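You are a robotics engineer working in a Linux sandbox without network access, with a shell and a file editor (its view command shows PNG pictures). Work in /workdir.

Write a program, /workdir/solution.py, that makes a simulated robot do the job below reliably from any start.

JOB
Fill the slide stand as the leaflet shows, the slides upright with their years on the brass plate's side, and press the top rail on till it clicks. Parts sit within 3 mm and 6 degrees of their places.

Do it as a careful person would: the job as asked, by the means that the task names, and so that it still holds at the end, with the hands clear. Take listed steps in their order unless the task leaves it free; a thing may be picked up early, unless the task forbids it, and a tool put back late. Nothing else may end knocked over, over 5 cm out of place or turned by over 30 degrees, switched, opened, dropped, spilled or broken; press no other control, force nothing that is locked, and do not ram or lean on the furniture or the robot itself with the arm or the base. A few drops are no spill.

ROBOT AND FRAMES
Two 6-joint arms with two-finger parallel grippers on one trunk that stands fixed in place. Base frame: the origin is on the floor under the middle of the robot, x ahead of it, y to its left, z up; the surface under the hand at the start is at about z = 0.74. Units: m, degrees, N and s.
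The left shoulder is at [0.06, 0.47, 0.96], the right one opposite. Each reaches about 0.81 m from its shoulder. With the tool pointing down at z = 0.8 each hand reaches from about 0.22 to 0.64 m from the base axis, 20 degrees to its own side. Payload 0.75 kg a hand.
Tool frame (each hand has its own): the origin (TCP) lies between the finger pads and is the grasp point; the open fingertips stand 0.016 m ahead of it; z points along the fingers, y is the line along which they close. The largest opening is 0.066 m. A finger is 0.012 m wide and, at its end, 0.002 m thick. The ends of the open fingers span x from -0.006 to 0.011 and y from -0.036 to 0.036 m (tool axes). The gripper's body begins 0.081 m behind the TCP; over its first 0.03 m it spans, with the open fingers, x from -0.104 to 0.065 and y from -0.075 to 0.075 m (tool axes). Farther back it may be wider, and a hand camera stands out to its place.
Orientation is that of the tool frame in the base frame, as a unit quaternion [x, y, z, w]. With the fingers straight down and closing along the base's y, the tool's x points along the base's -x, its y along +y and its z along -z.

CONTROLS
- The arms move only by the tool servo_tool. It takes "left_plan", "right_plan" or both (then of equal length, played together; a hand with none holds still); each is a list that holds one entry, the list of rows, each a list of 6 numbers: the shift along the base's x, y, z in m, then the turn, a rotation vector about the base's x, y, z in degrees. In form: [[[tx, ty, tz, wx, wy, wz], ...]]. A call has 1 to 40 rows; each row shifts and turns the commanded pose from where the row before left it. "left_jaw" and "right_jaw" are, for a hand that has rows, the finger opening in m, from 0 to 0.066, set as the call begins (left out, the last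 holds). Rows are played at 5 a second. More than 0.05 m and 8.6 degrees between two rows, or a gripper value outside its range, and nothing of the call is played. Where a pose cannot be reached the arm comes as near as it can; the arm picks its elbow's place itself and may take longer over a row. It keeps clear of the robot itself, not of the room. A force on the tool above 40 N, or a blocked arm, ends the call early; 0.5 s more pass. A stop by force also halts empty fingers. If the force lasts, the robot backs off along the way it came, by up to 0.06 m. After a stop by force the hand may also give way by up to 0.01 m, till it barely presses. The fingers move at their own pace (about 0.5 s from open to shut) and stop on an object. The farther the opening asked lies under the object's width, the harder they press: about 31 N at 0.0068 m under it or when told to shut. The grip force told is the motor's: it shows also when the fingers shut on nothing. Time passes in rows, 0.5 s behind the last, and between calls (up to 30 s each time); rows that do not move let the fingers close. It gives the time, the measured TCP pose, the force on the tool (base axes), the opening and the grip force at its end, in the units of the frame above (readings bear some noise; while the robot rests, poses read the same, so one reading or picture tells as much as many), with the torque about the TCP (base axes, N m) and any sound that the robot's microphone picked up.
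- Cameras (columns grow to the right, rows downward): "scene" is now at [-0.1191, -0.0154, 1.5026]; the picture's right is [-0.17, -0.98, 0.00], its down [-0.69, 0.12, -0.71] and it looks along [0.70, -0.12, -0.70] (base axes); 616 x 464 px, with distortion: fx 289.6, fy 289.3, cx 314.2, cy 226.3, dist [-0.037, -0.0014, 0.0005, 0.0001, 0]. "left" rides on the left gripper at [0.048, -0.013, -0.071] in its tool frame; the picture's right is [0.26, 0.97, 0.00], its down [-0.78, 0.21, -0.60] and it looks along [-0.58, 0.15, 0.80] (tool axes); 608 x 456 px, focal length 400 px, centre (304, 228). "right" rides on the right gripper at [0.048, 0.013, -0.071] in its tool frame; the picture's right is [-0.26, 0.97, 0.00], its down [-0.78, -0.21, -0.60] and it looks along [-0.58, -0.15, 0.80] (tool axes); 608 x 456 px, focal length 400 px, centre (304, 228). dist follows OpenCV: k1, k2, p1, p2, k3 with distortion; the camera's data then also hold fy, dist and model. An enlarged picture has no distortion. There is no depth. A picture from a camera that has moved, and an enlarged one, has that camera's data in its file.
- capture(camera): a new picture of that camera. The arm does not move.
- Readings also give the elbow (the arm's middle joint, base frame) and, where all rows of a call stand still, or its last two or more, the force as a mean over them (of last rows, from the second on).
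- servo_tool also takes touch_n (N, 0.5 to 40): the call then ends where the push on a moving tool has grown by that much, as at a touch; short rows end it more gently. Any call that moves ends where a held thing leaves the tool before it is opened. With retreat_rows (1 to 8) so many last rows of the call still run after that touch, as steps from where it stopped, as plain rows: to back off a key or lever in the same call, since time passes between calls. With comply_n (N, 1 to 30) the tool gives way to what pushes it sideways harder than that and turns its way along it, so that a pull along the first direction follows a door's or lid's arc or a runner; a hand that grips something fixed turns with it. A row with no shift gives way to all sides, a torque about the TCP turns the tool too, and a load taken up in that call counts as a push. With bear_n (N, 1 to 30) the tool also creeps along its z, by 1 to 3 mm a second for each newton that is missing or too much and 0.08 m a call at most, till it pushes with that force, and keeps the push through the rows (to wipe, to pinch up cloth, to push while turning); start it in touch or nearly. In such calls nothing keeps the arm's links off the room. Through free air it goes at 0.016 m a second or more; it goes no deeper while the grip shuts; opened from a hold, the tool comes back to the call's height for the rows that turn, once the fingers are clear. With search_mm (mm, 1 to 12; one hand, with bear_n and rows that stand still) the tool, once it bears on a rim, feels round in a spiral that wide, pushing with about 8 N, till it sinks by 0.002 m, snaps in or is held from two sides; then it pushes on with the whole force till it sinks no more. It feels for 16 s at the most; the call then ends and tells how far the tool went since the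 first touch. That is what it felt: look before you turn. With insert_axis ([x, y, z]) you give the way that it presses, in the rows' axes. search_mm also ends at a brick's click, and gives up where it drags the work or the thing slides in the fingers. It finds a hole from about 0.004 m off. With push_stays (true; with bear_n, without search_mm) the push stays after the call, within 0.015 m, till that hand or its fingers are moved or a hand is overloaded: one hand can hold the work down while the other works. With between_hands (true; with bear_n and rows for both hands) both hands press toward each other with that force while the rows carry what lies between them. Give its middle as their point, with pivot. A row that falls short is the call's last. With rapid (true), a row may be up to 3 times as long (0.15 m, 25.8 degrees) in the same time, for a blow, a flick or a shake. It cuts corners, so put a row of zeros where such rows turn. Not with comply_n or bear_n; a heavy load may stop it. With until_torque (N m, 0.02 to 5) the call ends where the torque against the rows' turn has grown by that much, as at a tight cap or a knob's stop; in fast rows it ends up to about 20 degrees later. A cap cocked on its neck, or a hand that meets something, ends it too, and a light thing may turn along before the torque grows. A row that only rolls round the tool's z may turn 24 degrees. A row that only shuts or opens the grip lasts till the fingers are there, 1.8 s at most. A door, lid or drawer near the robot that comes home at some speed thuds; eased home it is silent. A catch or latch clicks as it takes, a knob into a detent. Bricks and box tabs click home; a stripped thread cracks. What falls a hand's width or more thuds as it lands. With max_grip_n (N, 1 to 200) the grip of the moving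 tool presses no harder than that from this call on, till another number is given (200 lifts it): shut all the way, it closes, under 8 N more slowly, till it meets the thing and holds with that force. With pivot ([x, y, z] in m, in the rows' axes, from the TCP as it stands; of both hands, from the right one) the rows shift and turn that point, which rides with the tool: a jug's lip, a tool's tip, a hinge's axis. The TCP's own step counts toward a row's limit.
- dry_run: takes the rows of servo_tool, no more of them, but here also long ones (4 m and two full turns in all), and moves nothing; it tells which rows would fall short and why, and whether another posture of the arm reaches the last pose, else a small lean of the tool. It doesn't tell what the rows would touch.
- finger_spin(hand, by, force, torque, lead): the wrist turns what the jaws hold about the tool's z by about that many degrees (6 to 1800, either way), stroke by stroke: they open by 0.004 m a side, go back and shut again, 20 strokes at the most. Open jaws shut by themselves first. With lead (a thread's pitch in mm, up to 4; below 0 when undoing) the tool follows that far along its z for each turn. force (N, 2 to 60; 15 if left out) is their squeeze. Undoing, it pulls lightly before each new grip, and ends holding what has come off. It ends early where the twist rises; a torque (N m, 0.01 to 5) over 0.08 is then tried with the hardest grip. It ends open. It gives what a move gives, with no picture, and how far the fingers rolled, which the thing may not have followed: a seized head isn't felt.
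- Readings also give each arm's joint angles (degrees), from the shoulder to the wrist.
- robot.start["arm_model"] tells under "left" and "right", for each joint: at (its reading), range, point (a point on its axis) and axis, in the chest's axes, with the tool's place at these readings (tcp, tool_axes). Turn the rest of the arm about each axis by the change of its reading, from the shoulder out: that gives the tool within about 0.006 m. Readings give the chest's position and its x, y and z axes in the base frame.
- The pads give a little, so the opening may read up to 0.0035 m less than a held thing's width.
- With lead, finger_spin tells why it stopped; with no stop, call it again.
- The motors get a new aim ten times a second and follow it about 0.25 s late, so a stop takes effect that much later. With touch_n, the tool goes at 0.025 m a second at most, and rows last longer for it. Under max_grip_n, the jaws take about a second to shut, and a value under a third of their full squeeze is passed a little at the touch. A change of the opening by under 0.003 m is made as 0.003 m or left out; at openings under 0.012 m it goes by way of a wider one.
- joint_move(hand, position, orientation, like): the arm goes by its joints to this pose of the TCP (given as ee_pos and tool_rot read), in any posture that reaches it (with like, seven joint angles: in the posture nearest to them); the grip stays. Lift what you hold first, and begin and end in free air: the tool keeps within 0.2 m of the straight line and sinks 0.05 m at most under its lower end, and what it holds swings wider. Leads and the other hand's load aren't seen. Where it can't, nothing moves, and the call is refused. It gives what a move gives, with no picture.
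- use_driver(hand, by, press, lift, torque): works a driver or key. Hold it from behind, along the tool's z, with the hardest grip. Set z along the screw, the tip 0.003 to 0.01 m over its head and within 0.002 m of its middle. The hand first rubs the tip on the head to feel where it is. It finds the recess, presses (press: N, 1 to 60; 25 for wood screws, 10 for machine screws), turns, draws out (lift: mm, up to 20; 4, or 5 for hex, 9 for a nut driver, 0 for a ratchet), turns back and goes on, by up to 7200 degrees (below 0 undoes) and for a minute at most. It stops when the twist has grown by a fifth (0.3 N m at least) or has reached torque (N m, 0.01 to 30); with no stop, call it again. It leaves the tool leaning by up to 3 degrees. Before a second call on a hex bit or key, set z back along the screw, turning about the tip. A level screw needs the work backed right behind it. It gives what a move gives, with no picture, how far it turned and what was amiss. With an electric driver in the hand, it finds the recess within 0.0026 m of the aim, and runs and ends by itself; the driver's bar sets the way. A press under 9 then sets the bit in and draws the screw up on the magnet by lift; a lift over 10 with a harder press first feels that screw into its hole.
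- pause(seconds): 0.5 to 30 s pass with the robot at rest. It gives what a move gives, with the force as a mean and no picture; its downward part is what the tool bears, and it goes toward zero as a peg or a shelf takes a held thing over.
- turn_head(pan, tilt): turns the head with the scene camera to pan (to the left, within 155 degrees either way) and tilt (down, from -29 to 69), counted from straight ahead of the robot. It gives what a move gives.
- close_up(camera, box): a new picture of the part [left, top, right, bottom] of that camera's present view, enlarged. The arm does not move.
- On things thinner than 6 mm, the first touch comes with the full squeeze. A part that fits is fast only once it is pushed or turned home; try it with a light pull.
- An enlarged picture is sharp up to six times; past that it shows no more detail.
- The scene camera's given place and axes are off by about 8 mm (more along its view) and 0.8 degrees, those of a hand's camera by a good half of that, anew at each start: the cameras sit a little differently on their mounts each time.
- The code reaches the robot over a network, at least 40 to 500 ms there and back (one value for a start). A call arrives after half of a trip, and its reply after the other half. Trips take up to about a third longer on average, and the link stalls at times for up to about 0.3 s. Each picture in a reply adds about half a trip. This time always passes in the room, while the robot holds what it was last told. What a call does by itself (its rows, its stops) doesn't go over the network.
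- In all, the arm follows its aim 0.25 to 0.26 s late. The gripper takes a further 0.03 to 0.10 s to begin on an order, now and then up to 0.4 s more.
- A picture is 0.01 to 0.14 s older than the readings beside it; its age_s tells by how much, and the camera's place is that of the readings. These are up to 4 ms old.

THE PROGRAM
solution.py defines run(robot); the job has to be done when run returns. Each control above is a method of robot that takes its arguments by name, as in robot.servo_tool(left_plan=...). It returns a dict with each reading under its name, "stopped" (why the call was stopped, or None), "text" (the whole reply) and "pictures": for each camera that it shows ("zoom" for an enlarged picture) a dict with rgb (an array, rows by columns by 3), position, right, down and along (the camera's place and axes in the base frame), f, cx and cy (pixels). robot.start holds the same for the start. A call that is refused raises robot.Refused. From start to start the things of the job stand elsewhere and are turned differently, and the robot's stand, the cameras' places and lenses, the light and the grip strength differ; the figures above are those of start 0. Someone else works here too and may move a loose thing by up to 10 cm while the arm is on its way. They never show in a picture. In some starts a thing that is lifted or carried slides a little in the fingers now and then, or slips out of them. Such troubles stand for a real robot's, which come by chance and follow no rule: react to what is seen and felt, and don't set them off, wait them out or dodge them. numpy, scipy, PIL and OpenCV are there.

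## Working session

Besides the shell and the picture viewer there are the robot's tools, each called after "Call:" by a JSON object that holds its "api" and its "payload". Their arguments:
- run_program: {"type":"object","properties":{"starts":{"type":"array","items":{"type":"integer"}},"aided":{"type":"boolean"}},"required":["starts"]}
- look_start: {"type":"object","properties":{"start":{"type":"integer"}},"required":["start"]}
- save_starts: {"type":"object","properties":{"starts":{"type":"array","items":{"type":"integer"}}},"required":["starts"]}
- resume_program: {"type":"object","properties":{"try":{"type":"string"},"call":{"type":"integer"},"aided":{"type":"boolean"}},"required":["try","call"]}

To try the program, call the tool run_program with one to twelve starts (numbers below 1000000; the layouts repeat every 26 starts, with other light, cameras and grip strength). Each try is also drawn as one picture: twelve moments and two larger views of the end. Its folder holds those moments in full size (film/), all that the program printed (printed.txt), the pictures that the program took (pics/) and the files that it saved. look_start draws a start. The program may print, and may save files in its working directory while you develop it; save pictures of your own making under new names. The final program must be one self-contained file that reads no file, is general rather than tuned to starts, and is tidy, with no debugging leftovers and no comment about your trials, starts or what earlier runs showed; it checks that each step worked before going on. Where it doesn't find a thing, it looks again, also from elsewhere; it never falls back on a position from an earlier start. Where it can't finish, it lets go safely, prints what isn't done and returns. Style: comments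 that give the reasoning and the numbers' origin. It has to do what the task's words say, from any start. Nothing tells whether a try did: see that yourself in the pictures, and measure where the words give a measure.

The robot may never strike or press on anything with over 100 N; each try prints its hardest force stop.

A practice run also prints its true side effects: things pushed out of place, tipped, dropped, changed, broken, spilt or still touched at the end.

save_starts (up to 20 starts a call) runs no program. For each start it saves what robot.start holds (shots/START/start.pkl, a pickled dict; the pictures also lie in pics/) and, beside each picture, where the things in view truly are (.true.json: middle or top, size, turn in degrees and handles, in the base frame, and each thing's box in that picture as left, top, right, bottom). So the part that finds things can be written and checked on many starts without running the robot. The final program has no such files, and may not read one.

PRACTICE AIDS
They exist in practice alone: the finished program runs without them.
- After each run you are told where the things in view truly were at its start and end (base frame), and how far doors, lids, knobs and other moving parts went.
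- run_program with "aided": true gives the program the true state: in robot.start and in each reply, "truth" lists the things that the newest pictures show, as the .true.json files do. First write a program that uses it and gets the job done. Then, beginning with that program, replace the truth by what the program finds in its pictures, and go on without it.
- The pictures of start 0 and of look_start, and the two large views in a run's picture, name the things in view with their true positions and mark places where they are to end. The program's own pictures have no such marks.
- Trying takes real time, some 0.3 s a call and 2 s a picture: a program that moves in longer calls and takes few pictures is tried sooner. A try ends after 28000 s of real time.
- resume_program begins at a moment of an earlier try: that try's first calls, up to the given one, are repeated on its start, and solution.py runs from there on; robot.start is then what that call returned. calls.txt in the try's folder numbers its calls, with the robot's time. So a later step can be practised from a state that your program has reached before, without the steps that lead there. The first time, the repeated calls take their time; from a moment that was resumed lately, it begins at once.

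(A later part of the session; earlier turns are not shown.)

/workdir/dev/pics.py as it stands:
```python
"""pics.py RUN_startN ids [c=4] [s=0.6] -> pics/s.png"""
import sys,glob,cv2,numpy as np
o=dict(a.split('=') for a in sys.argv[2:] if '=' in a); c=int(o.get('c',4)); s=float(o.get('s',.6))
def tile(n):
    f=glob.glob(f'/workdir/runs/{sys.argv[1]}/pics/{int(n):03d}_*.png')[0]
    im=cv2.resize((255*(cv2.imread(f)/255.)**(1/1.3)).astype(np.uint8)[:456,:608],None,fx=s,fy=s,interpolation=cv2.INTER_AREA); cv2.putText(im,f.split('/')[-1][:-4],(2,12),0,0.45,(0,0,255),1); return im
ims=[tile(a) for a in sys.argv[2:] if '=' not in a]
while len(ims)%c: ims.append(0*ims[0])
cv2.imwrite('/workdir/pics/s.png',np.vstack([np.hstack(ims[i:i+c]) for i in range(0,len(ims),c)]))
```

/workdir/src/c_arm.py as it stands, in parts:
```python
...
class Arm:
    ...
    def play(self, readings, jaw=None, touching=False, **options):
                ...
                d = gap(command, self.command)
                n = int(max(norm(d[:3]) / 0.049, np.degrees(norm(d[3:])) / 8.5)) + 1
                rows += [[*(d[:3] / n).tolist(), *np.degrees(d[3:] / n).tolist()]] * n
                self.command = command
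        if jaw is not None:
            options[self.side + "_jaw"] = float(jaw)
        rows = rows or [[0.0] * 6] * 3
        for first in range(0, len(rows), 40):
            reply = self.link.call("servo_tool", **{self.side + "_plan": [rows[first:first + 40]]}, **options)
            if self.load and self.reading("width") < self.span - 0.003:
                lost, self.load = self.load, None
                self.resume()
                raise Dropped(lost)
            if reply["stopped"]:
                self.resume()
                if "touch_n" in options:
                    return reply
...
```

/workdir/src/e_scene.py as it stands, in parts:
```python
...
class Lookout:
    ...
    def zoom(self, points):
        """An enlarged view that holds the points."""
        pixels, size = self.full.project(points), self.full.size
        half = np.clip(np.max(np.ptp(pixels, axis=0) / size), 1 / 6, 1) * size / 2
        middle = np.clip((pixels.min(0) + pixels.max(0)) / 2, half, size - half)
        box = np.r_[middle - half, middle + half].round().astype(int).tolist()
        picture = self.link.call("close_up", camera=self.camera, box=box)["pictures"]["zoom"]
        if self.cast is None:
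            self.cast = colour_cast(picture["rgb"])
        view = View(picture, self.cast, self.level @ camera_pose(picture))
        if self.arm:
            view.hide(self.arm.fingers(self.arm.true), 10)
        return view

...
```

```bash
cd /workdir; grep -n -i -E "trial|layout|earlier|debug|truth|open\(|pickle|imwrite|\btry\b [a-z]|tries showed|start [0-9]" solution.py; grep -n "print(" solution.py; sed -n 1,45p solution.py
```

```text
1874:                print(f"Setback: {trouble}.")
1889:                print(f"Setback: {trouble}.")
1901:    print(f"Not done: {'; '.join(undone)}." if undone else "The stand is filled and the rail has clicked on.")
"""Fills the slide stand as its leaflet shows and presses the top rail on.

1. The head camera finds the stand, the rail and the two slide holders by fitting models of them.
2. The stand is slid to where both hands reach into it, and the rail out of its way if need be.
3. Each slide is taken by its side edges, lined up over its grooves with the hand's camera, fed in
   and let go. A look at the stand's face checks that it is right down in its slot.
4. One hand holds the rail over the posts while the other one watches; it is pressed till it clicks.
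5. The stand is slid back to where it stood.

The motors misread the hands by up to 6 degrees, so every fine move is steered by pictures. After
any setback the hands draw back, the table is surveyed anew and the step is taken up again.
"""
import itertools
import re
from contextlib import suppress
from functools import partial

import cv2
import numpy as np
from scipy.ndimage import uniform_filter1d
from scipy.optimize import linear_sum_assignment
from scipy.sparse import coo_matrix
from scipy.sparse.csgraph import dijkstra
from scipy.spatial import ConvexHull
from scipy.spatial.transform import Rotation

# --------------------------------------------------------------------------------------
# Poses (4 x 4 matrices, metres)
# --------------------------------------------------------------------------------------
inv = np.linalg.inv
norm = np.linalg.norm
UP = np.array([0.0, 0.0, 1.0])
DOWN = np.diag([-1.0, 1.0, -1.0])       # tool axes with the fingers straight down


def pose(R=np.eye(3), p=(0, 0, 0)):
    T = np.eye(4)
    T[:3, :3], T[:3, 3] = R, p
    return T


def shift(x=0.0, y=0.0, z=0.0):
    return pose(p=(x, y, z))
```

View /workdir/runs/044_start252/film.png

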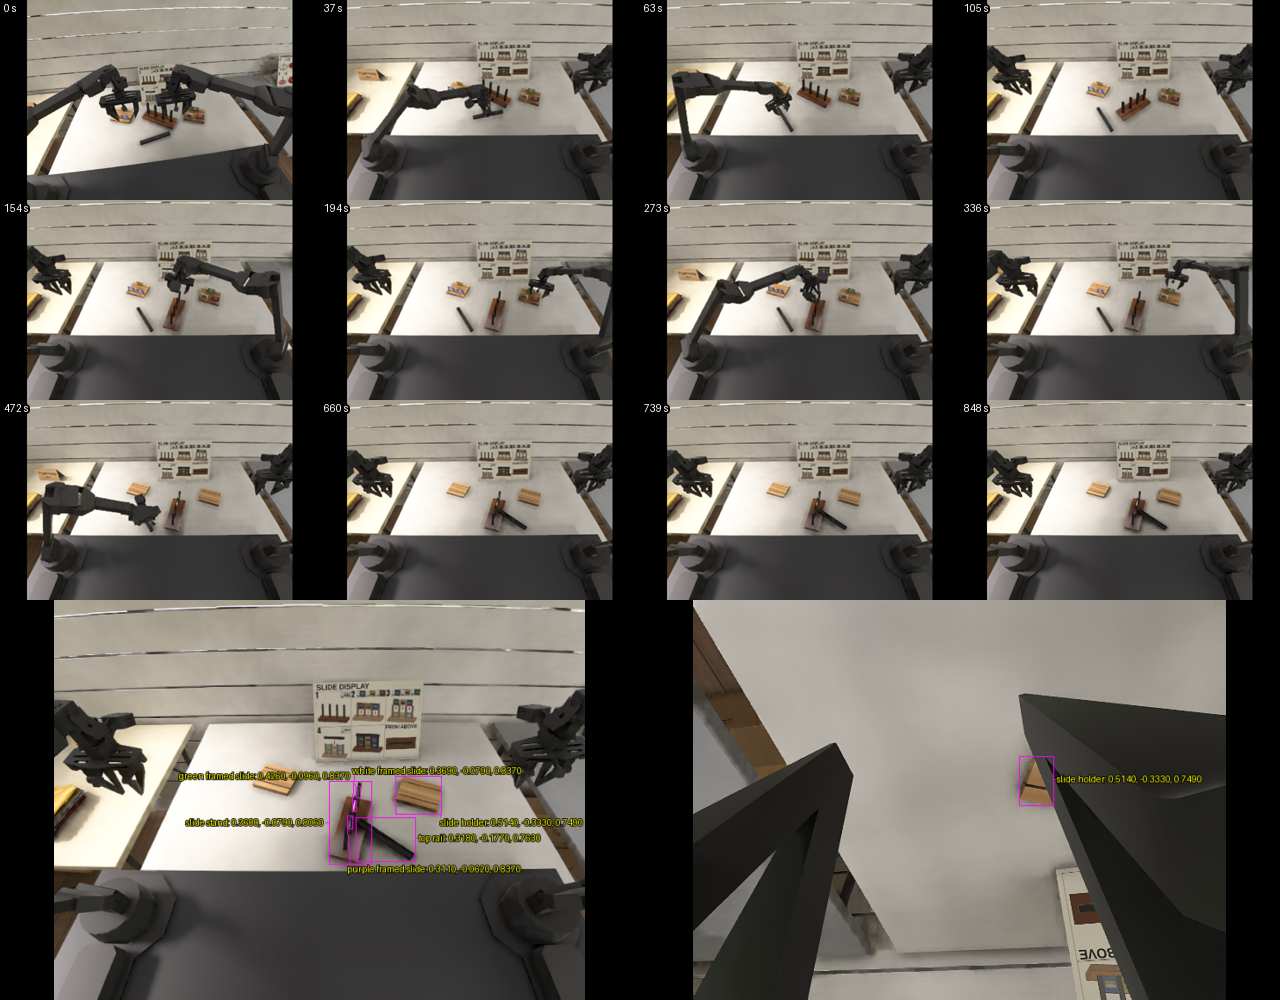

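```bash
cd /workdir; ls runs/044_start252/pics | grep png | sed 's/.png//' | tail -n +85 | tr '\n' ' '; echo; sed -n 195,300p runs/044_start252/calls.txt | tr '\n' ';' | sed 's/servo_tool/S/g; s/close_up/Z/g; s/capture/C/g'
```

```text
282_zoom 285_left 287_left 324_zoom 325_zoom 326_zoom 327_zoom 328_zoom 331_right 333_right 348_zoom 349_zoom 350_zoom 351_zoom 352_zoom 353_zoom 354_zoom 355_zoom 356_zoom 357_zoom 358_zoom 359_zoom 360_zoom 362_zoom 363_zoom 364_zoom 365_zoom 366_zoom 367_zoom 368_zoom 369_zoom 370_zoom 371_zoom 372_zoom 373_zoom 374_zoom 375_zoom 376_zoom 378_zoom 379_zoom 380_zoom 381_zoom 382_zoom 383_zoom 384_zoom 385_zoom 386_zoom 387_zoom 388_zoom 389_zoom 390_zoom 391_zoom 392_zoom 394_zoom 395_zoom 396_zoom 397_zoom 398_zoom 399_zoom 400_zoom 401_zoom 402_zoom 403_zoom 404_zoom 405_zoom 406_zoom 407_zoom 408_zoom 410_zoom 411_zoom 412_zoom 413_zoom 414_zoom 415_zoom 416_zoom 417_zoom 418_zoom 419_zoom 420_zoom 421_zoom 
195 415.5 s S;196 422.3 s S;197 422.8 s C;198 427.1 s S;199 431.2 s S;200 431.7 s C;201 434.1 s S;202 434.6 s C;203 436.9 s S;204 438.7 s S;205 440.9 s S;206 445.6 s S;207 446.1 s C;208 449.9 s S;209 451.3 s S;210 451.8 s C;211 454.5 s S;212 454.9 s C;213 458.6 s S;214 460.4 s S;215 463.1 s S;216 463.6 s C;217 471.8 s S;218 472.2 s C;219 475.2 s S;220 475.7 s C;221 478.3 s S;222 479.7 s S;223 481.1 s S;224 482.7 s S;225 484.3 s S;226 485.9 s S;227 487.5 s S;228 489.1 s S;229 490.8 s S;230 492.8 s S;231 494.6 s S;232 497.4 s S;233 499.3 s S;234 501.2 s S;235 505.5 s S;236 505.9 s Z;237 506.9 s Z;238 517.6 s Z;239 518.7 s Z;240 519.7 s Z;241 525.8 s S;242 526.3 s C;243 529.3 s S;244 529.8 s C;245 532.1 s S;246 533.7 s S;247 535.3 s S;248 536.9 s S;249 538.5 s S;250 540.1 s S;251 541.6 s S;252 543.2 s S;253 544.9 s S;254 546.8 s S;255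 548.6 s S;256 552.8 s S;257 556.6 s S;258 558.8 s S;259 560.2 s S;260 562.2 s S;261 564.3 s S;262 566.3 s S;263 570.3 s S;264 576.7 s S;265 578.4 s S;266 579.9 s S;267 581.5 s S;268 583.1 s S;269 584.7 s S;270 586.3 s S;271 587.9 s S;272 589.5 s S;273 591.1 s S;274 592.6 s S;275 594.0 s S;276 595.7 s S;277 597.7 s S;278 603.6 s S;279 604.1 s Z;280 605.1 s Z;281 614.8 s Z;282 615.8 s Z;283 616.9 s Z;284 623.7 s S;285 624.2 s C;286 627.1 s S;287 627.6 s C;288 630.1 s S;289 631.7 s S;290 633.2 s S;291 634.8 s S;292 636.4 s S;293 638.0 s S;294 639.7 s S;295 641.7 s S;296 643.6 s S;297 651.9 s S;298 653.9 s S;299 655.8 s S;300 660.1 s S;
```

```bash
cd /workdir; python3 dev/pics.py 044_start252 278 285 287 324 331 333 348 352 c=4 s=0.6
```

```text
(no output)
```

View /workdir/pics/s.png

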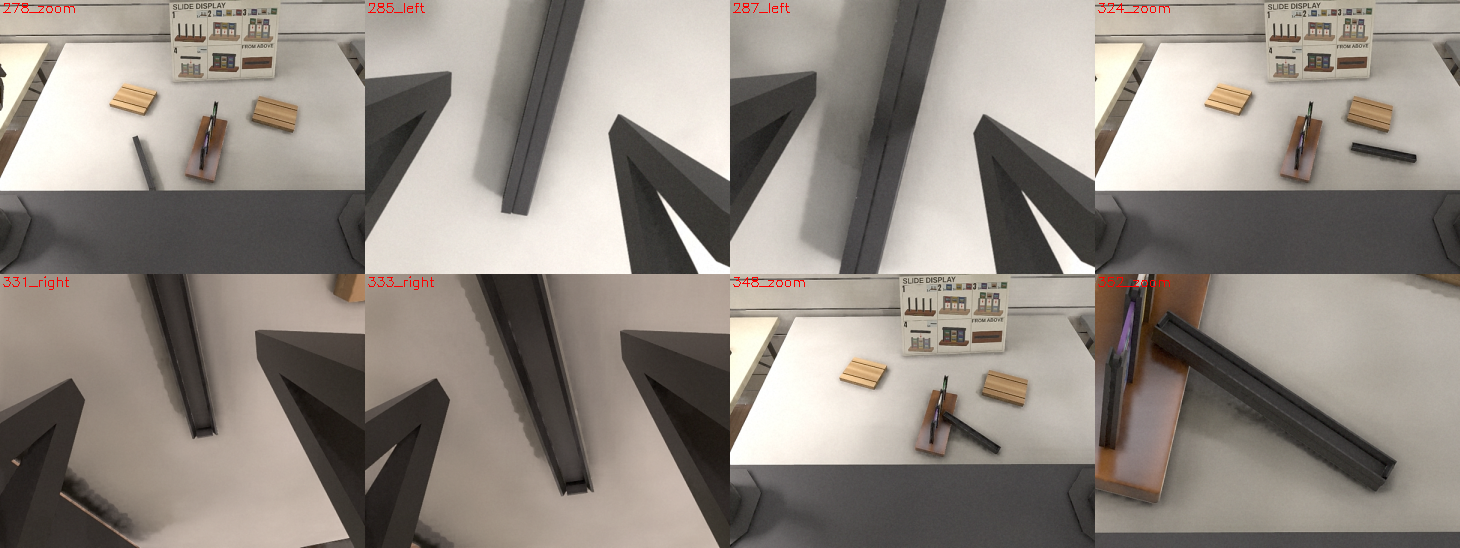

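```bash
cd /workdir/runs; grep -c "slipped out" */printed.txt | grep -v ":0" | tr '\n' ' '; echo; ls | wc -l; for f in $(grep -l "slipped out" */log.txt); do echo "== $f"; grep -A12 "slipped out" $f | grep -E "slipped|surveyed" | cut -c1-210 | sed 's/holder [^]]*] -\?[0-9]*//g' | head -6; done
```

```text
022_start116/printed.txt:1 023_start126/printed.txt:3 031_start13/printed.txt:1 033_start136/printed.txt:1 036_start159/printed.txt:1 042_start234/printed.txt:1 044_start252/printed.txt:2 
218
== 022_start116/log.txt
210 Setback: the rail slipped out of the fingers.
218 surveyed stand [0.307 0.012] 98   rail [ 0.54  -0.017] -106 | truth stand [0.302 0.003] 97 rail [ 0.535 -0.027] 73
== 023_start126/log.txt
209 Setback: the rail slipped out of the fingers.
217 surveyed stand [ 0.405 -0.116] -146   rail [0.345 0.054] 63 | truth stand [ 0.389 -0.125] -147 rail [0.332 0.047] 62
232 Setback: the rail slipped out of the fingers.
344 Setback: the rail slipped out of the fingers.
352 surveyed stand [ 0.405 -0.116] -146   rail [0.397 0.039] 64 | truth stand [ 0.389 -0.125] -147 rail [0.383 0.031] 63
== 031_start13/log.txt
44 Setback: the rail slipped out of the fingers.
 52 surveyed stand [0.391 0.106] -10   rail [0.39  0.279] 98 | truth stand [0.391 0.099] -10 rail [0.389 0.27 ] 98
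== 033_start136/log.txt
204 Setback: the rail slipped out of the fingers.
212 surveyed stand [0.386 0.115] -18   rail [ 0.362 -0.024] 123 | truth stand [0.38  0.109] -18 rail [ 0.357 -0.031] 123
== 036_start159/log.txt
194 Setback: the rail slipped out of the fingers.
202 surveyed stand [ 0.282 -0.011] 85   rail [0.266 0.214] 95 | truth stand [ 0.287 -0.013] 84 rail [0.275 0.211] -85
```

```bash
cd /workdir; cat src/d_plan.py; sed -n '/^TABLE/,$p' src/a_geom.py
```

```text
# --------------------------------------------------------------------------------------
# Grips (the tool's pose in the frame of the thing), and ways across the table
# --------------------------------------------------------------------------------------
STAND_BULK = [(0.12, 0.045, BASE_TOP), (0.1, 0.011, POST_TOP + RAIL_TOP - RAIL_SKIRT)]
RAIL_BULK = [(0.1, 0.011, RAIL_TOP)]
HOLDER_BULK = [(0.072, 0.06, 0.018), (0.064, 0.037, 0.008 + SIDE)]      # the wood, and the slides in it
# The underside of the gripper's body, as the task gives it.
BODY = np.array([(x, y, -0.081) for x in np.linspace(-0.104, 0.065, 7) for y in np.linspace(-0.075, 0.075, 7)])
# The free table top: its front edge is at x = 0.19, and the leaflet stands behind x = 0.75.
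ROOM = np.array([[0.2, -0.52], [0.74, 0.52]])


def slide_grip(tilt):
    """A slide is taken by its side edges, with the camera on the year's side: from there it
    sees both the slide and the posts. The grip is 29 mm deep, which leaves 21 mm to go into the
    grooves. Tilting towards the camera's side adds reach."""
    return shift(z=0.002) @ turn("x", tilt) @ turn("z", 90) @ pose(DOWN) @ shift(-0.003, 0, -0.011)


def top_grip(x, z, spin, tilt, roll=0):
    """A grip from above with the pads' middle at (x, 0, z). At spin 0 and 180 the jaws close
    across the thing; tilt turns about the line of closing, roll turns that line out of level."""
    return (shift(x, 0, z) @ turn("x", roll) @ turn("z", spin) @ pose(DOWN) @ turn("y", tilt)
            @ shift(-0.003, 0, -0.011))


def top_grips(xs, z, spins, tilts, rolls=(0,)):
    """Grips with their drawbacks: upright ones near the middle guide a thing best."""
    return [(top_grip(x, z + abs(roll) / 3000, spin, tilt, roll), abs(x) / 0.03 + abs(tilt) / 25 + abs(roll) / 4)
            for x, spin, tilt, roll in itertools.product(xs, spins, tilts, rolls)]


TILTS = (0, -15, 15, -30, 30, -45, 45)
POST_GRIPS = top_grips(PITCH * np.array([-1.5, -0.5, 0.5, 1.5]), POST_TOP - 0.022, (0, 180), TILTS)
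# A bare post can also be taken by its grooved sides, but an outer one would twist out of that grip.
BARE_POST_GRIPS = POST_GRIPS + top_grips(PITCH * np.array([-0.5, 0.5]), POST_TOP - 0.022, (90, 270), TILTS)
RAIL_GRIPS = top_grips((0, -0.04, 0.04, -0.08, 0.08), 0.012, (0, 180), TILTS, (0, -16, 16))
CAPPING_GRIPS = top_grips((0, -0.015, 0.015), 0.0075, (0, 180), (0, -10, 10, -20, 20, -30, 30))
CAPPED_GRIPS = [(CAP @ G, cost) for G, cost in top_grips((0, -0.04, 0.04, -0.085, 0.085), 0.009, (0, 180), TILTS)]


def clearance(T, points, things):
    """How far points of the tool keep from things, for tool poses T."""
    points, least = points @ np.swapaxes(T[..., :3, :3], -1, -2) + T[..., None, :3, 3], np.inf
    for thing in things:
        local = carry(inv(thing.T), points)
        local[..., :2] = np.abs(local[..., :2])
        for box in thing.bulk:
            least = np.minimum(least, (local - box).max(-1).min(-1))
    return least


def body_clearance(T, things):
    """How far the gripper's body keeps from the table and from things."""
    return np.minimum((T[..., 2, :3] @ BODY.T).min(-1) + T[..., 2, 3] - TABLE, clearance(T, BODY, things))


def hand_clearance(T, other):
    """The gap between two hands, each taken as a ball round its fingers and one round its body."""
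    balls = (((0, 0, -0.02, 1), 0.045), ((-0.02, 0, -0.11, 1), 0.115))
    return np.min([norm(T @ a - other @ b, axis=-1) - r - s for a, r in balls for b, s in balls], axis=0)


def rail_gap(rail, stand):
    """The gap between the rail and the stand's base, for poses that broadcast."""
    points = inv(stand) @ rail @ [np.linspace(-0.1, 0.1, 9), [0] * 9, [0] * 9, [1] * 9]
    return (np.abs(np.swapaxes(points, -1, -2)[..., :2]) - STAND_BULK[0][:2]).max(-1).min(-1) - RAIL_BULK[0][1]


def finger_clearance(T, opening, things):
    corners = np.array([part.corners for part in finger_parts(opening)])
    points = [corners[:, :4] + s * (corners[:, 4:] - corners[:, :4]) for s in np.linspace(0, 1, 6)]
    return clearance(T, np.reshape(points, (-1, 3)), things)


class Floor:
    """All the ways in which one thing can lie on the table, in steps of 15 mm and 7.5 degrees,
    and the cheapest way to slide it to each of them."""

    def __init__(self, thing, obstacles, grips, arms):
        self.x, self.y = (p + 0.015 * np.arange(*np.round((ends - p) / 0.015))
                          for p, ends in zip(thing.T[:2, 3], ROOM.T))
        self.yaw = yaw_of(thing.T) + 7.5 * np.arange(48)
        self.places = np.stack(np.meshgrid(self.x, self.y, self.yaw, indexing="ij"), -1)
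        room = self.room(thing, obstacles)
        in_reach = False
        for wrist in np.unique(np.round([carry(G, [0, 0, -HAND]) for G, _ in grips], 2), axis=0):
            x, y, z = self.where(wrist)
            for sx, sy, sz in (SHOULDER[arm.side] for arm in arms):
                in_reach = in_reach | ((x - sx) ** 2 + (y - sy) ** 2 < 0.585 ** 2 - (z - sz) ** 2)
        index = np.arange(room.size).reshape(room.shape)
        start = index[np.abs(self.x - thing.T[0, 3]).argmin(), np.abs(self.y - thing.T[1, 3]).argmin(), 0]
        passable = (room > 0.001) & in_reach | (index == start)
        passable[[0, -1]] = passable[:, [0, -1]] = False
        # A step costs its length, times a toll that grows steeply near other things.
        toll, edges = 1 + (0.02 / (room.ravel() + 0.001)) ** 2, []
        for step in list(itertools.product((-1, 0, 1), repeat=3))[:13]:
            both = passable & np.roll(passable, step, (0, 1, 2))
            a, b = index[both], np.roll(index, step, (0, 1, 2))[both]
            edges.append((norm(np.multiply(step, [0.015, 0.015, 0.011])) * (toll[a] + toll[b]) / 2, a, b))
        cost, a, b = map(np.concatenate, zip(*edges))
        graph = coo_matrix((cost, (a, b)), shape=(index.size,) * 2)
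        self.cost, self.previous = dijkstra(graph, False, start, return_predecessors=True)

    def where(self, point):
        """x, y and z of a point of the thing, as arrays that broadcast over all places."""
        x, y, z = (on_table(0, 0, self.yaw)[:, :3] @ [*point, 1]).T
        return self.x[:, None, None] + x, self.y[:, None] + y, z

    def room(self, thing, obstacles, pixel=0.002):
        """Per place, the gap between the thing's rim and the obstacles or the table's rim."""
        free = np.zeros(((ROOM[1] - ROOM[0]) / pixel).astype(int)[::-1], np.uint8)
        free[1:-1, 1:-1] = 1
        for other in obstacles:
            corners = carry(other.T, np.array([(1, 1, 0), (1, -1, 0), (-1, -1, 0), (-1, 1, 0)]) * other.bulk[0])
            cv2.fillConvexPoly(free, ((corners[:, :2] - ROOM[0]) / pixel).round().astype(np.int32), 0)
        distance = cv2.distanceTransform(free, cv2.DIST_L2, 5).T * pixel
        (a, b, _), room = thing.bulk[0], np.inf
        for x, y in itertools.product(np.linspace(-a, a, 17), np.linspace(-b, b, 2 + int(b / 0.009))):
            if abs(x) == a or abs(y) == b:
                cells = tuple(((p - low) / pixel).round().astype(int).clip(0, n - 1)
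                              for p, low, n in zip(self.where((x, y, 0)), ROOM[0], distance.shape))
                room = np.minimum(room, distance[cells])
        return room

    def way(self, penalty):
        """The poses on the way to the place where cost and penalty are least, or None. The
        penalty is a function of poses; the cheapest places are asked first."""
        places = self.places.reshape(-1, 3)
        order = np.argsort(self.cost)[:np.isfinite(self.cost).sum()]
        least, nodes = np.inf, None
        for first in range(0, len(order), 1500):
            batch = order[first:first + 1500]
            if self.cost[batch[0]] < least:
                total = self.cost[batch] + penalty(on_table(*places[batch].T))
                if total.min() < least:
                    least, nodes = total.min(), [batch[total.argmin()]]
        if nodes is None:
            return None
        while self.previous[nodes[-1]] >= 0:
            nodes.append(self.previous[nodes[-1]])
        places = places[nodes[::-1]]
        places[:, 2] = np.degrees(np.unwrap(np.radians(places[:, 2])))
        places[1:-1] = uniform_filter1d(places, 3, axis=0)[1:-1]
        return on_table(*places.T)
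TABLE = 0.74
BASE_TOP = 0.0217       # stand: top of the wooden base; origin under its middle, x along the
POST_TOP = 0.132        # row of posts, the brass plate on the -y side
PITCH = 0.0592          # from post to post
SIDE = 0.05             # slide: a square 3 mm thick; origin in its middle, the year on -y
RAIL_TOP = 0.019        # rail: 200 x 21 mm, origin under its middle, open side down
RAIL_SKIRT = 0.0065     # so far the rail comes down over the posts; the last 2 mm take a push


class Part:
    """A convex solid with its faces (planes) and edges (two corners, two faces)."""

    def __init__(self, corners, stuff):
        self.corners, self.stuff = np.array(corners, float), stuff
        hull = ConvexHull(self.corners)
        planes, face = [], []
        for eq in hull.equations:
            same = [i for i, q in enumerate(planes) if np.abs(eq - q).max() < 1e-6]
            face.append(same[0] if same else len(planes))
            if not same:
                planes.append(eq)
        self.planes = np.array(planes)
        self.edges = np.array([[*np.delete(tri, k), face[i], face[near[k]]]
                               for i, (tri, near) in enumerate(zip(hull.simplices, hull.neighbors))
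                               for k in range(3) if near[k] > i and face[near[k]] != face[i]])

    def hit(self, origin, rays):
        """How many ray lengths it is to the part, per ray (inf for a miss)."""
        slope = rays @ self.planes[:, :3].T
        slope[np.abs(slope) < 1e-12] = 1e-12
        t = -(self.planes[:, :3] @ origin + self.planes[:, 3]) / slope
        enter = np.where(slope < 0, t, -np.inf).max(1)
        leave = np.where(slope > 0, t, np.inf).min(1)
        return np.where((enter < leave) & (leave > 0), enter, np.inf)


def block(x, y, z, stuff, radius=0.0):
    """A box of half sizes x and y between the heights z; bevels stand in for rounded edges."""
    cuts = radius * 0.586 * (1 - np.eye(3)) if radius else [(0, 0, 0)]
    y = y if isinstance(y, tuple) else (-y, y)
    return Part([(sx * (x - c[0]), Y - sy * c[1], Z - sz * c[2]) for sx in (-1, 1)
                 for sy, Y in zip((-1, 1), y) for sz, Z in zip((-1, 1), z) for c in cuts], stuff)


def stand_parts():
    parts = [block(0.12, 0.0448, (0.001, BASE_TOP), "wood", 0.0032)]
    for x in PITCH * np.array([-1.5, -0.5, 0.5, 1.5]):
        # An H in section: two cheeks 4 mm apart that flare to 8.4 mm, and a tapered web.
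        cheek = [(0.002, BASE_TOP), (0.006, BASE_TOP), (0.006, POST_TOP), (0.0042, POST_TOP),
                 (0.002, POST_TOP - 0.0057)]
        web = [(0.0039, BASE_TOP), (0.0039, POST_TOP - 0.004), (0.0018, POST_TOP)]
        for s in (-1, 1):
            parts.append(Part([(x + a, s * y, z) for a in (-0.0069, 0.0069) for y, z in cheek], "black"))
        parts.append(Part([(x + s * w, y, z) for s in (-1, 1) for y in (-0.002, 0.002) for w, z in web], "black"))
    return parts


def finger_parts(opening):
    """The two fingers in the tool frame: wedges from the tip to 64 mm behind the TCP."""
    tip = np.array([(x, y, 0.0168) for x in (-0.0018, 0.0082) for y in (0.0, 0.0017)])
    mid = np.array([(x, y, -0.02) for x in (-0.0148, 0.01555) for y in (0.0035, 0.0179)])
    wedge = np.vstack([tip, tip + 2.2 * (mid - tip)]) + [0, opening / 2, 0]
    return [Part(wedge * [1, s, 1], "finger") for s in (-1, 1)]


def slide_parts(colour):
    """The frame, and on each face the 35 x 23 mm picture, whose rim shows on any background."""
    return [block(SIDE / 2, 0.0015, (-SIDE / 2, SIDE / 2), colour)] + [
        block(0.0174, y, (-0.0113, 0.0114), "not " + colour) for y in ((-0.0016, -0.0015), (0.0015, 0.0016))]


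STAND = stand_parts()
RAIL = [block(0.1, 0.0103, (RAIL_SKIRT, RAIL_TOP), "black", 0.0012), block(0.1, 0.0103, (0, RAIL_SKIRT), "black")]
FALLEN_RAIL = [block(0.1, 0.0097, (0, 0.02), "black")]      # on any face, to within half a millimetre
CAP = shift(z=POST_TOP - RAIL_SKIRT)    # the rail's place on the stand
HOLDER = [block(0.072, y, (0.008, 0.018), "wood") for y in ((-0.06, -0.037), (-0.033, 0.033), (0.037, 0.06))]
HOLDER.append(block(0.072, 0.06, (0, 0.008), "wood"))
SEATS = [shift(x, y, 0.008 + SIDE / 2) for x, y in ((-0.038, -0.035), (0.038, -0.035), (0, 0.035))]
COLOURS = ("red", "yellow", "blue", "green", "white", "purple")
SLIDE = {c: slide_parts(c) for c in COLOURS}
```

```bash
cd /workdir; cat src/c_arm.py | sed -n '/^class Trouble/,$p' | sed -n '1,400p' | awk 'NR>=1' | grep -v '^$' | sed -n '1,330p'
```

```text
class Trouble(Exception):
    """A step did not work out; the text says how."""
class Dropped(Trouble):
    def __init__(self, thing):
        super().__init__(f"the {thing.name} slipped out of the fingers")
        self.thing = thing
def posture(side, T):
    """Shoulder-to-wrist distance and the six joint angles (elbow up) for tool poses."""
    wrist = T[..., :3, 3] - HAND * T[..., :3, 2] - SHOULDER[side]
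    stretch, (x, y, z) = norm(wrist, axis=-1), np.moveaxis(wrist, -1, 0)
    waist, slope = np.arctan2(y, x), np.arctan2(np.hypot(x, y), z)
    upper, fore = (np.arccos(np.clip((a * a + stretch ** 2 - b * b) / (2 * a * stretch), -1, 1))
                   for a, b in ((UPPER_ARM, FOREARM), (FOREARM, UPPER_ARM)))
    shoulder, pitch = slope - upper - np.radians(UPPER_ARM_BEND), slope + fore
    along = np.stack([np.cos(waist) * np.sin(pitch), np.sin(waist) * np.sin(pitch), np.cos(pitch)], -1)
    across = np.stack([-np.sin(waist), np.cos(waist), 0 * waist], -1)
    M = np.stack([np.cross(across, along), across, along], -2) @ T[..., :3, :3]     # tool in forearm axes
    return stretch, np.degrees([waist, shoulder, pitch - shoulder, np.arctan2(M[..., 1, 2], M[..., 0, 2]),
                                np.arccos(np.clip(M[..., 2, 2], -1, 1)), np.arctan2(M[..., 2, 1], -M[..., 2, 0])])
def tool_pose(side, q):
    """The tool pose for six joint angles."""
    return (shift(*SHOULDER[side]) @ turn("z", q[0]) @ turn("y", q[1] + UPPER_ARM_BEND) @ shift(z=UPPER_ARM)
            @ turn("y", q[2] - UPPER_ARM_BEND) @ shift(z=FOREARM)
            @ turn("z", q[3]) @ turn("y", q[4]) @ turn("z", q[5]) @ shift(z=HAND))
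def slack(side, T):
    """How far (m) a pose is inside the arm's range; a degree counts as 3 mm. The straighter the
    wrist, the farther its two rolling joints must go to turn the tool by a degree."""
    stretch, q = posture(side, T)
    degrees = np.minimum(q.T - LIMITS[0], LIMITS[1] - q.T).T
    degrees[[3, 5]] *= np.sin(np.radians(q[4]))
    # Limits that dry_run reports: the wrist stays 0.14 m ahead of the robot's middle, and the hand
    # off its platform, which ends at x = 0.195 and z = 0.82 with the margin.
    x, z = (T[..., axis, :] @ HAND_TIPS.T for axis in (0, 2))
    trunk = np.minimum(T[..., 0, 3] - HAND * T[..., 0, 2] - 0.14, np.maximum(x - 0.195, z - 0.82).min(-1))
    return np.min([STRETCH - stretch, 0.003 * degrees.min(0), trunk], axis=0)
def joints(side, T):
    """The joint angles for T, or for a pose near it that is within the arm's range."""
    wrist = T[:3, 3] - HAND * T[:3, 2] - SHOULDER[side]
    excess = max(1 - np.sqrt((STRETCH - 0.008) ** 2 - wrist[2] ** 2) / norm(wrist[:2]), 0)
    return np.clip(posture(side, shift(*-excess * wrist[:2]) @ T)[1], LIMITS[0] + 1, LIMITS[1] - 1)
def route(side, A, B, step, degrees=7.5):
    """Poses along the straight way from A to B; the wrist rolls the way round that is open."""
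    axis = np.cross(A[:3, 2], B[:3, 2])
    tilt = axis * np.arctan2(norm(axis), A[:3, 2] @ B[:3, 2]) / max(norm(axis), 1e-9)
    roll = yaw_of(inv(nudge(A, np.r_[0, 0, 0, tilt])) @ B)
    roll += 360 * round((posture(side, B)[1][5] - posture(side, A)[1][5] - roll) / 360)
    d = np.r_[B[:3, 3] - A[:3, 3], tilt]
    n = int(np.ceil(max(norm(d[:3]) / step, np.hypot(np.degrees(norm(tilt)), roll) / degrees, 0.1)))
    return [nudge(A, d * s) @ turn("z", roll * s) for s in np.arange(1, n + 1) / n]
def at_height(T, z):
    return shift(z=z - T[2, 3]) @ T
def fingertip_height(T, opening):
    return min(carry(T, part.corners)[:, 2].min() for part in finger_parts(opening)) - TABLE
def swing(side, A, B):
    """Poses from A to B by even steps of the joints, which unlike the straight way never leave
    the arm's range. None is lower than both ends."""
    a, b, d = joints(side, A), joints(side, B), gap(B, A)
    n = int(max(norm(d[:3]) / 0.038, np.degrees(norm(d[3:])) / 7.5, np.abs(b - a).max() / 8)) + 1
    poses = [tool_pose(side, q) for q in np.linspace(a, b, n + 1)[1:]]
    return [at_height(T, max(T[2, 3], min(A[2, 3], B[2, 3]))) for T in poses]
class Link:
    """The robot and its newest readings."""
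    def __init__(self, robot):
        self.robot, self.now, self.clicks = robot, robot.start, 0
    def call(self, control, **arguments):
        reply = getattr(self.robot, control)(**arguments)
        if "left_ee_pos" in reply:
            self.now = reply
        self.clicks += bool(re.search("heard:.*(snap|click)", reply["text"]))
        return reply
class Arm:
    """One arm. Three poses of its tool are kept apart: the commanded one, the one the motors
    read (joint friction lies between the two), and the true one, which only the camera shows.
    All targets given to the methods are true poses."""
    def __init__(self, link, side):
        self.link, self.side = link, side
        self.sense = np.zeros(6)                            # which way each joint last moved
        self.resume()
        self.errors = []                                    # (reading, true pose less reading)
        self.worst_error = 0.04                             # the head's 25 mm and its own 15 mm
        self.load = self.held = self.span = None            # what it carries, its pose in the hand, its width
        self.source = None                                  # where the hand took it
        picture = link.now["pictures"][side]
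        self.mount = inv(self.read) @ camera_pose(picture)
        self.cast = colour_cast(picture["rgb"])
        self.home = pose(DOWN, (0.28, 0.44 * np.sign(SHOULDER[side][1]), 1.06))
    def reading(self, name):
        return self.link.now[f"{self.side}_{name}"]
    @property
    def read(self):
        return pose(Rotation.from_quat(self.reading("tool_rot")).as_matrix(), self.reading("ee_pos"))
    def error(self, T):
        """True pose less reading near T, from the looks taken so far: near and recent ones
        count most. Unseen errors are taken to be zero."""
        total, weights = np.zeros(6), 1e-5
        for age, (where, error) in enumerate(reversed(self.errors)):
            d = gap(T, nudge(where, error))
            weight = 0.7 ** min(age, 6) / (0.03 + norm(d[:3]) / 0.05 + norm(d[3:]) / 0.4) ** 3
            total, weights = total + weight * error, weights + weight
        return total / weights
    @property
    def true(self):
        if self.errors and np.array_equal(self.errors[-1][0], self.read):
            return nudge(*self.errors[-1])
        return nudge(self.read, self.error(nudge(self.read, self.error(self.read))))
    def learn(self, true):
        self.errors = [e for e in self.errors if not np.array_equal(e[0], self.read)]
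        self.errors.append((self.read, gap(true, self.read)))
    def to_reading(self, T):
        return nudge(T, -self.error(T))
    def slack(self, T):
        """As slack(), for true poses that lie close together."""
        error = self.error(np.reshape(T, (-1, 4, 4))[0])
        read = np.array(T)
        read[..., :3, :3] = Rotation.from_rotvec(-error[3:]).as_matrix() @ read[..., :3, :3]
        read[..., :3, 3] -= error[:3]
        return slack(self.side, read)
    def lead(self, q):
        """The command at which the joints come to rest at q. Each stops short on the side it
        came from; the shoulder's friction and sag grow with the arm's reach. (Degrees, measured
        by stepping the joints to and fro.)"""
        reach = UPPER_ARM * np.sin(np.radians(q[1] + UPPER_ARM_BEND)) + FOREARM * np.sin(np.radians(q[1] + q[2]))
        friction = np.array([0.1, 0.15 + 1.35 * reach, 0.45, 0.18, 0.25, 0.1])
        return tool_pose(self.side, q + friction * self.sense + [0, 1.3 - 3.7 * reach, 0.15, 0, -0.9, 0])
    def play(self, readings, jaw=None, touching=False, **options):
        """Leads the tool through these poses, as they are to be read; without any it holds still.
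        A stop that was not asked for is trouble."""
        rows, q = [], posture(self.side, self.aim)[1]
        for k, T in enumerate(readings):
            before, q = q, joints(self.side, T)
            self.sense = np.clip(self.sense + (q - before) / 0.1, -1, 1)
            # A first row takes up the friction, so that all joints set off together.
            for command in [self.lead(before)] * (k == 0) + [self.lead(q)]:
                d = gap(command, self.command)
                n = int(max(norm(d[:3]) / 0.049, np.degrees(norm(d[3:])) / 8.5)) + 1
                rows += [[*(d[:3] / n).tolist(), *np.degrees(d[3:] / n).tolist()]] * n
                self.command = command
        if jaw is not None:
            options[self.side + "_jaw"] = float(jaw)
        rows = rows or [[0.0] * 6] * 3
        for first in range(0, len(rows), 40):
            reply = self.link.call("servo_tool", **{self.side + "_plan": [rows[first:first + 40]]}, **options)
            if self.load and self.reading("width") < self.span - 0.003:
                lost, self.load = self.load, None
                self.resume()
                raise Dropped(lost)
            if reply["stopped"]:
                self.resume()
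                if "touch_n" in options:
                    return reply
                raise Trouble(f"the {self.side} arm was stopped: {reply['stopped']}")
            if "out of reach" in reply["text"]:     # the robot has then cut the command short
                self.resume()
                if norm(gap(self.read, tool_pose(self.side, q)) / spread(25, 10)) > 1:
                    raise Trouble(f"the {self.side} arm fell short of its aim")
                return reply
        if touching:
            self.aim = readings[-1] if readings else self.aim
        elif readings:      # a third of each miss is noise, which must not be chased
            self.aim = self.read
            self.command = nudge(self.command, 0.7 * gap(self.lead(posture(self.side, self.aim)[1]), self.command))
        return reply
    def resume(self):
        """Takes the command to be where the tool stands."""
        self.aim = self.read
        self.command = self.lead(posture(self.side, self.aim)[1])
    def grip(self, jaw, **options):
        self.play([], jaw, **options)
        return self.reading("width")
    def carry_off(self, thing):
        self.load, self.held, self.span = thing, inv(self.true) @ thing.T, self.reading("width")
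        self.source = self.true
    def bringing(self, target):
        """The tool pose that brings the load to the target. A tilt of about a degree is left as it
        is: the wrist's backlash would swallow the turn and shift the tool instead."""
        load = self.true @ self.held
        d = gap(target, load)
        d[3:5] *= norm(d[3:5]) > np.radians(1.1)
        return nudge(load, d) @ inv(self.held)
    def glide(self, *targets, step=0.035, **options):
        poses = [self.aim]
        for T in targets:
            poses += route(self.side, poses[-1], self.to_reading(T), step)
        return self.play(poses[1:], **options)
    def move_by(self, x=0.0, y=0.0, z=0.0, step=0.01, **options):
        return self.play(route(self.side, self.aim, shift(x, y, z) @ self.aim, step), **options)
    def travel(self, *targets, **options):
        """Up to the clear height, across by way of the targets, and down to the last."""
        targets = [self.to_reading(T) for T in targets]
        above = [at_height(T, max(T[2, 3], CLEAR)) for T in (self.aim, *targets)]
        across = [T for A, B in zip(above, above[1:]) for T in swing(self.side, A, B)]
        self.play(route(self.side, self.aim, above[0], 0.035) + across
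                  + route(self.side, above[-1], targets[-1], 0.035), **options)
    def relax(self):
        """Brings the command to where the tool stands, so that it neither pushes nor pulls."""
        self.aim, self.sense = self.read, np.zeros(6)
        self.play([self.aim], touching=True)
    def give(self):
        """The joints are springs: so far must the command be moved for the tool to lift with 1 N
        and to do nothing else. (A command that is merely higher also pulls sideways.)"""
        q = posture(self.side, self.read)[1]
        J = np.array([gap(tool_pose(self.side, q + e), self.read) for e in 0.1 * np.eye(6)]).T / np.radians(0.1)
        return J @ (J[2] / STIFFNESS)
    def press(self, is_done):
        """Pushes straight down, harder and harder till is_done(), and lets up again."""
        start, give, trim = self.read, self.give(), np.zeros(6)
        for force in range(4, 37, 3):
            if is_done() or self.reading("force")[2] > 33:      # the robot stops at 40 N
                break
            self.play(route(self.side, self.aim, nudge(start, trim - force * give), 0.004), touching=True)
            trim[:2] -= gap(self.read, start)[:2]
            trace("press", force, gap(self.read, start), self.reading("force"))
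        self.play(route(self.side, self.aim, at_height(start, self.read[2, 3]), 0.008), touching=True)
        return is_done()
    def park(self):
        if norm(self.read[:3, 3] - self.home[:3, 3]) > 0.04:
            try:
                self.travel(self.home)
            except Trouble:
                # The robot may find a way of its own: up first, and the next time home.
                T = self.home if self.read[2, 3] > CLEAR - 0.03 else at_height(self.read, CLEAR)
                self.link.call("joint_move", hand=self.side, position=T[:3, 3].tolist(),
                               orientation=Rotation.from_matrix(T[:3, :3]).as_quat().tolist(),
                               like=list(self.reading("joint angles")))
                self.resume()
                raise
    def settle(self, target, within=0.001, **options):
        """Moves slowly to the target, and again while the reading is off it."""
        wanted = self.to_reading(target)
        for _ in range(3):
            self.play(route(self.side, self.aim, wanted, 0.012), **options)
            miss = gap(wanted, self.read)
            if norm(miss[:2]) < within and abs(miss[2]) < 2 * within:
                break
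        return miss
    def feel_down(self):
        """Lowers the hand in small steps till it meets something. Friction alone can leave the
        hand behind or raise the force, but not both."""
        forces = []
        for _ in range(13):
            self.move_by(z=-0.004, step=0.004, touching=True)
            forces.append(self.reading("force")[2])
            behind, rise = self.read[2, 3] - self.aim[2, 3], forces[-1] - forces[0]
            if behind > 0.002 and rise > 9 or behind > 0.004 and rise > 4 or behind > 0.011:
                return
        raise Trouble("the table is not felt")
    def feel_table(self):
        """Touches the table with a fingertip, which tells the hand's true height."""
        self.feel_down()
        height = fingertip_height(self.true, self.reading("width"))
        trace("felt", float(1e3 * height))
        if height > 0.014:      # the camera tells the height to 10 mm
            raise Trouble("the hand meets something above the table")
        self.learn(shift(z=-height) @ self.true)
    def fingers(self, tool):
        return Thing("fingers", finger_parts(self.reading("width")), tool)
    def look(self):
        picture = self.link.call("capture", camera=self.side)["pictures"][self.side]
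        view = View(picture, self.cast, self.true @ self.mount)
        view.hide(self.fingers(self.true))
        return view
    def find_mount(self):
        """The camera sits up to 12 mm off its given place; the fingers' outline shows where."""
        view = self.look()
        view.T, view.free[:] = self.mount, 1
        fingers, sigma = [self.fingers(np.eye(4))], spread([4, 4, 7], 0.25)
        fits = [fit_wide(view, fingers, [], self.mount, sigma)]
        fits += [Fit([view], fingers, [], self.mount, sigma, [0, 0, z, 0, 0, 0]).refine((30, 20, 10, 6, 3, 2))
                 for z in (-0.012, 0, 0.012)]
        fit = max(fits, key=lambda f: f.score)
        if fit.good(0.7):
            self.mount = inv(fit.motion) @ self.mount
        return fit.good(0.7)
    def locate(self, view, things, others=(), mm=7.0, degrees=3.0):
        """Fits the things in the hand camera's view and learns from that where the hand truly
        is. Returns the fit, or None if the things are not where they should be."""
        tool, bar = self.true, things[0].name == "rail"
        # A plain bar shows neither its roll nor its distance well. Roll and height are therefore
        # held nearly fixed; the height is read to 4 mm, while the head places things to 11 mm.
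        frame, free = pose(things[0].T[:3, :3], tool[:3, 3]), np.array([1, 1, 0.4, 0.1, 1, 1]) if bar else 1
        fit = fit_either(view, things, others, frame, free * spread(mm, degrees), free * spread([11, 11, 5], 3))
        if bar:
            fit = slid_along(fit, things[0].T)
        trace("locate", view, fit)
        true = inv(fit.motion) @ tool
        if not fit.good(0.4 if things[0].parts is FALLEN_RAIL else 0.5, 20 if bar else 30):
            return None
        if norm(gap(true, self.read)[:3]) > self.worst_error:
            self.worst_error += 0.005       # most likely the things have moved, but not every time
            return None
        self.learn(true)
        view.T = self.true @ self.mount
        return fit
```

```bash
cd /workdir/runs; for f in $(grep -l "slipped out" */log.txt); do echo "== $f"; grep -B2 "slipped out" $f | cut -c1-110; done; cd ..; sed -n '/^class Lookout/,$p' src/e_scene.py
```

```text
== 022_start116/log.txt
206 felt 0.087
   STOP 210 stopped in row 1 (right hand): the held thing left the tool; the commanded pose is now the measure
210 Setback: the rail slipped out of the fingers.
== 023_start126/log.txt
205 felt 1.731
   STOP 209 stopped in row 5 (right hand): the held thing left the tool; the commanded pose is now the measure
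209 Setback: the rail slipped out of the fingers.
--
228 felt 4.525
   STOP 232 stopped in row 6 (right hand): the held thing left the tool; the commanded pose is now the measure
232 Setback: the rail slipped out of the fingers.
--
340 felt 3.167
   STOP 344 stopped in row 5 (right hand): the held thing left the tool; the commanded pose is now the measure
344 Setback: the rail slipped out of the fingers.
== 031_start13/log.txt
   truth left width 0.0201 0 hollow False
   STOP 44 stopped in row 6 (left hand): the held thing left the tool; the commanded pose is now the measured 
44 Setback: the rail slipped out of the fingers.
== 033_start136/log.txt
   SOUND 204 heard: thud
   STOP 204 stopped in row 10 (left hand): the held thing left the tool; the commanded pose is now the measure
204 Setback: the rail slipped out of the fingers.
== 036_start159/log.txt
190 felt 2.174
   STOP 194 stopped in row 6 (left hand): the held thing left the tool; the commanded pose is now the measured
194 Setback: the rail slipped out of the fingers.
class Lookout:
    """A camera that overlooks the table from where it now is: the head's, or that of an arm."""

    def __init__(self, link, arm=None):
        self.link, self.arm, self.camera = link, arm, arm.side if arm else "scene"
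        picture = link.call("capture", camera=self.camera)["pictures"][self.camera]
        self.cast = arm.cast if arm else None
        self.full = View(picture, np.zeros(3), arm and arm.true @ arm.mount)
        self.level = self.full.T @ inv(camera_pose(picture))        # stated pose to true pose
        self.levelled = arm is not None

    def zoom(self, points):
        """An enlarged view that holds the points."""
        pixels, size = self.full.project(points), self.full.size
        half = np.clip(np.max(np.ptp(pixels, axis=0) / size), 1 / 6, 1) * size / 2
        middle = np.clip((pixels.min(0) + pixels.max(0)) / 2, half, size - half)
        box = np.r_[middle - half, middle + half].round().astype(int).tolist()
        picture = self.link.call("close_up", camera=self.camera, box=box)["pictures"]["zoom"]
        if self.cast is None:
            self.cast = colour_cast(picture["rgb"])
        view = View(picture, self.cast, self.level @ camera_pose(picture))
        if self.arm:
            view.hide(self.arm.fingers(self.arm.true), 10)
        return view

    def search(self, models, found):
        """Enters (pose, enlarged view) into `found`, under its index, for each missing model that
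        is in sight. The likeliest places in an overview are enlarged until the model fits."""
        overview, seen = self.zoom(lattice(*ROOM.T, [TABLE])), {}
        for i, model in enumerate(models):
            corners = np.vstack([carry(t.T, part.corners) for t in model for part in t.parts])
            twins = [T for j, (T, _) in {**found, **seen}.items() if models[j] is model]
            for T in [] if i in found else likely_places(overview, PATTERN[model[0].name], 3 + len(twins)):
                if all(norm(gap(T, twin)[:2]) > 0.09 for twin in twins):
                    view = self.zoom(np.vstack([carry(T, corners) + d for d in lattice(*[(-0.025, 0.025)] * 2, [0])]))
                    fit = fit_on_table(view, model, T, 2 if self.arm else 0.9)
                    trace("survey", view, fit)
                    # The rail has a small outline, part of which any dark edge will fit.
                    if fit.good(0.8 if self.arm else 0.66, 45) if model[0].name == "rail" else fit.good(0.6, 80):
                        seen[i] = fit.motion @ fit.things[0].T, view
                        break
        motion, broad = np.eye(4), [T for i, (T, _) in seen.items() if models[i][0].name != "rail"]
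        if broad and not self.levelled:
            motion, self.levelled = levelling(overview.T[:3, 3], broad), True
            self.level, self.full.T = motion @ self.level, motion @ self.full.T
        for i, (T, view) in seen.items():
            found[i] = grounded(self.full.T[:3, 3], motion @ T), view
            view.T = found[i][0] @ inv(T) @ view.T
```

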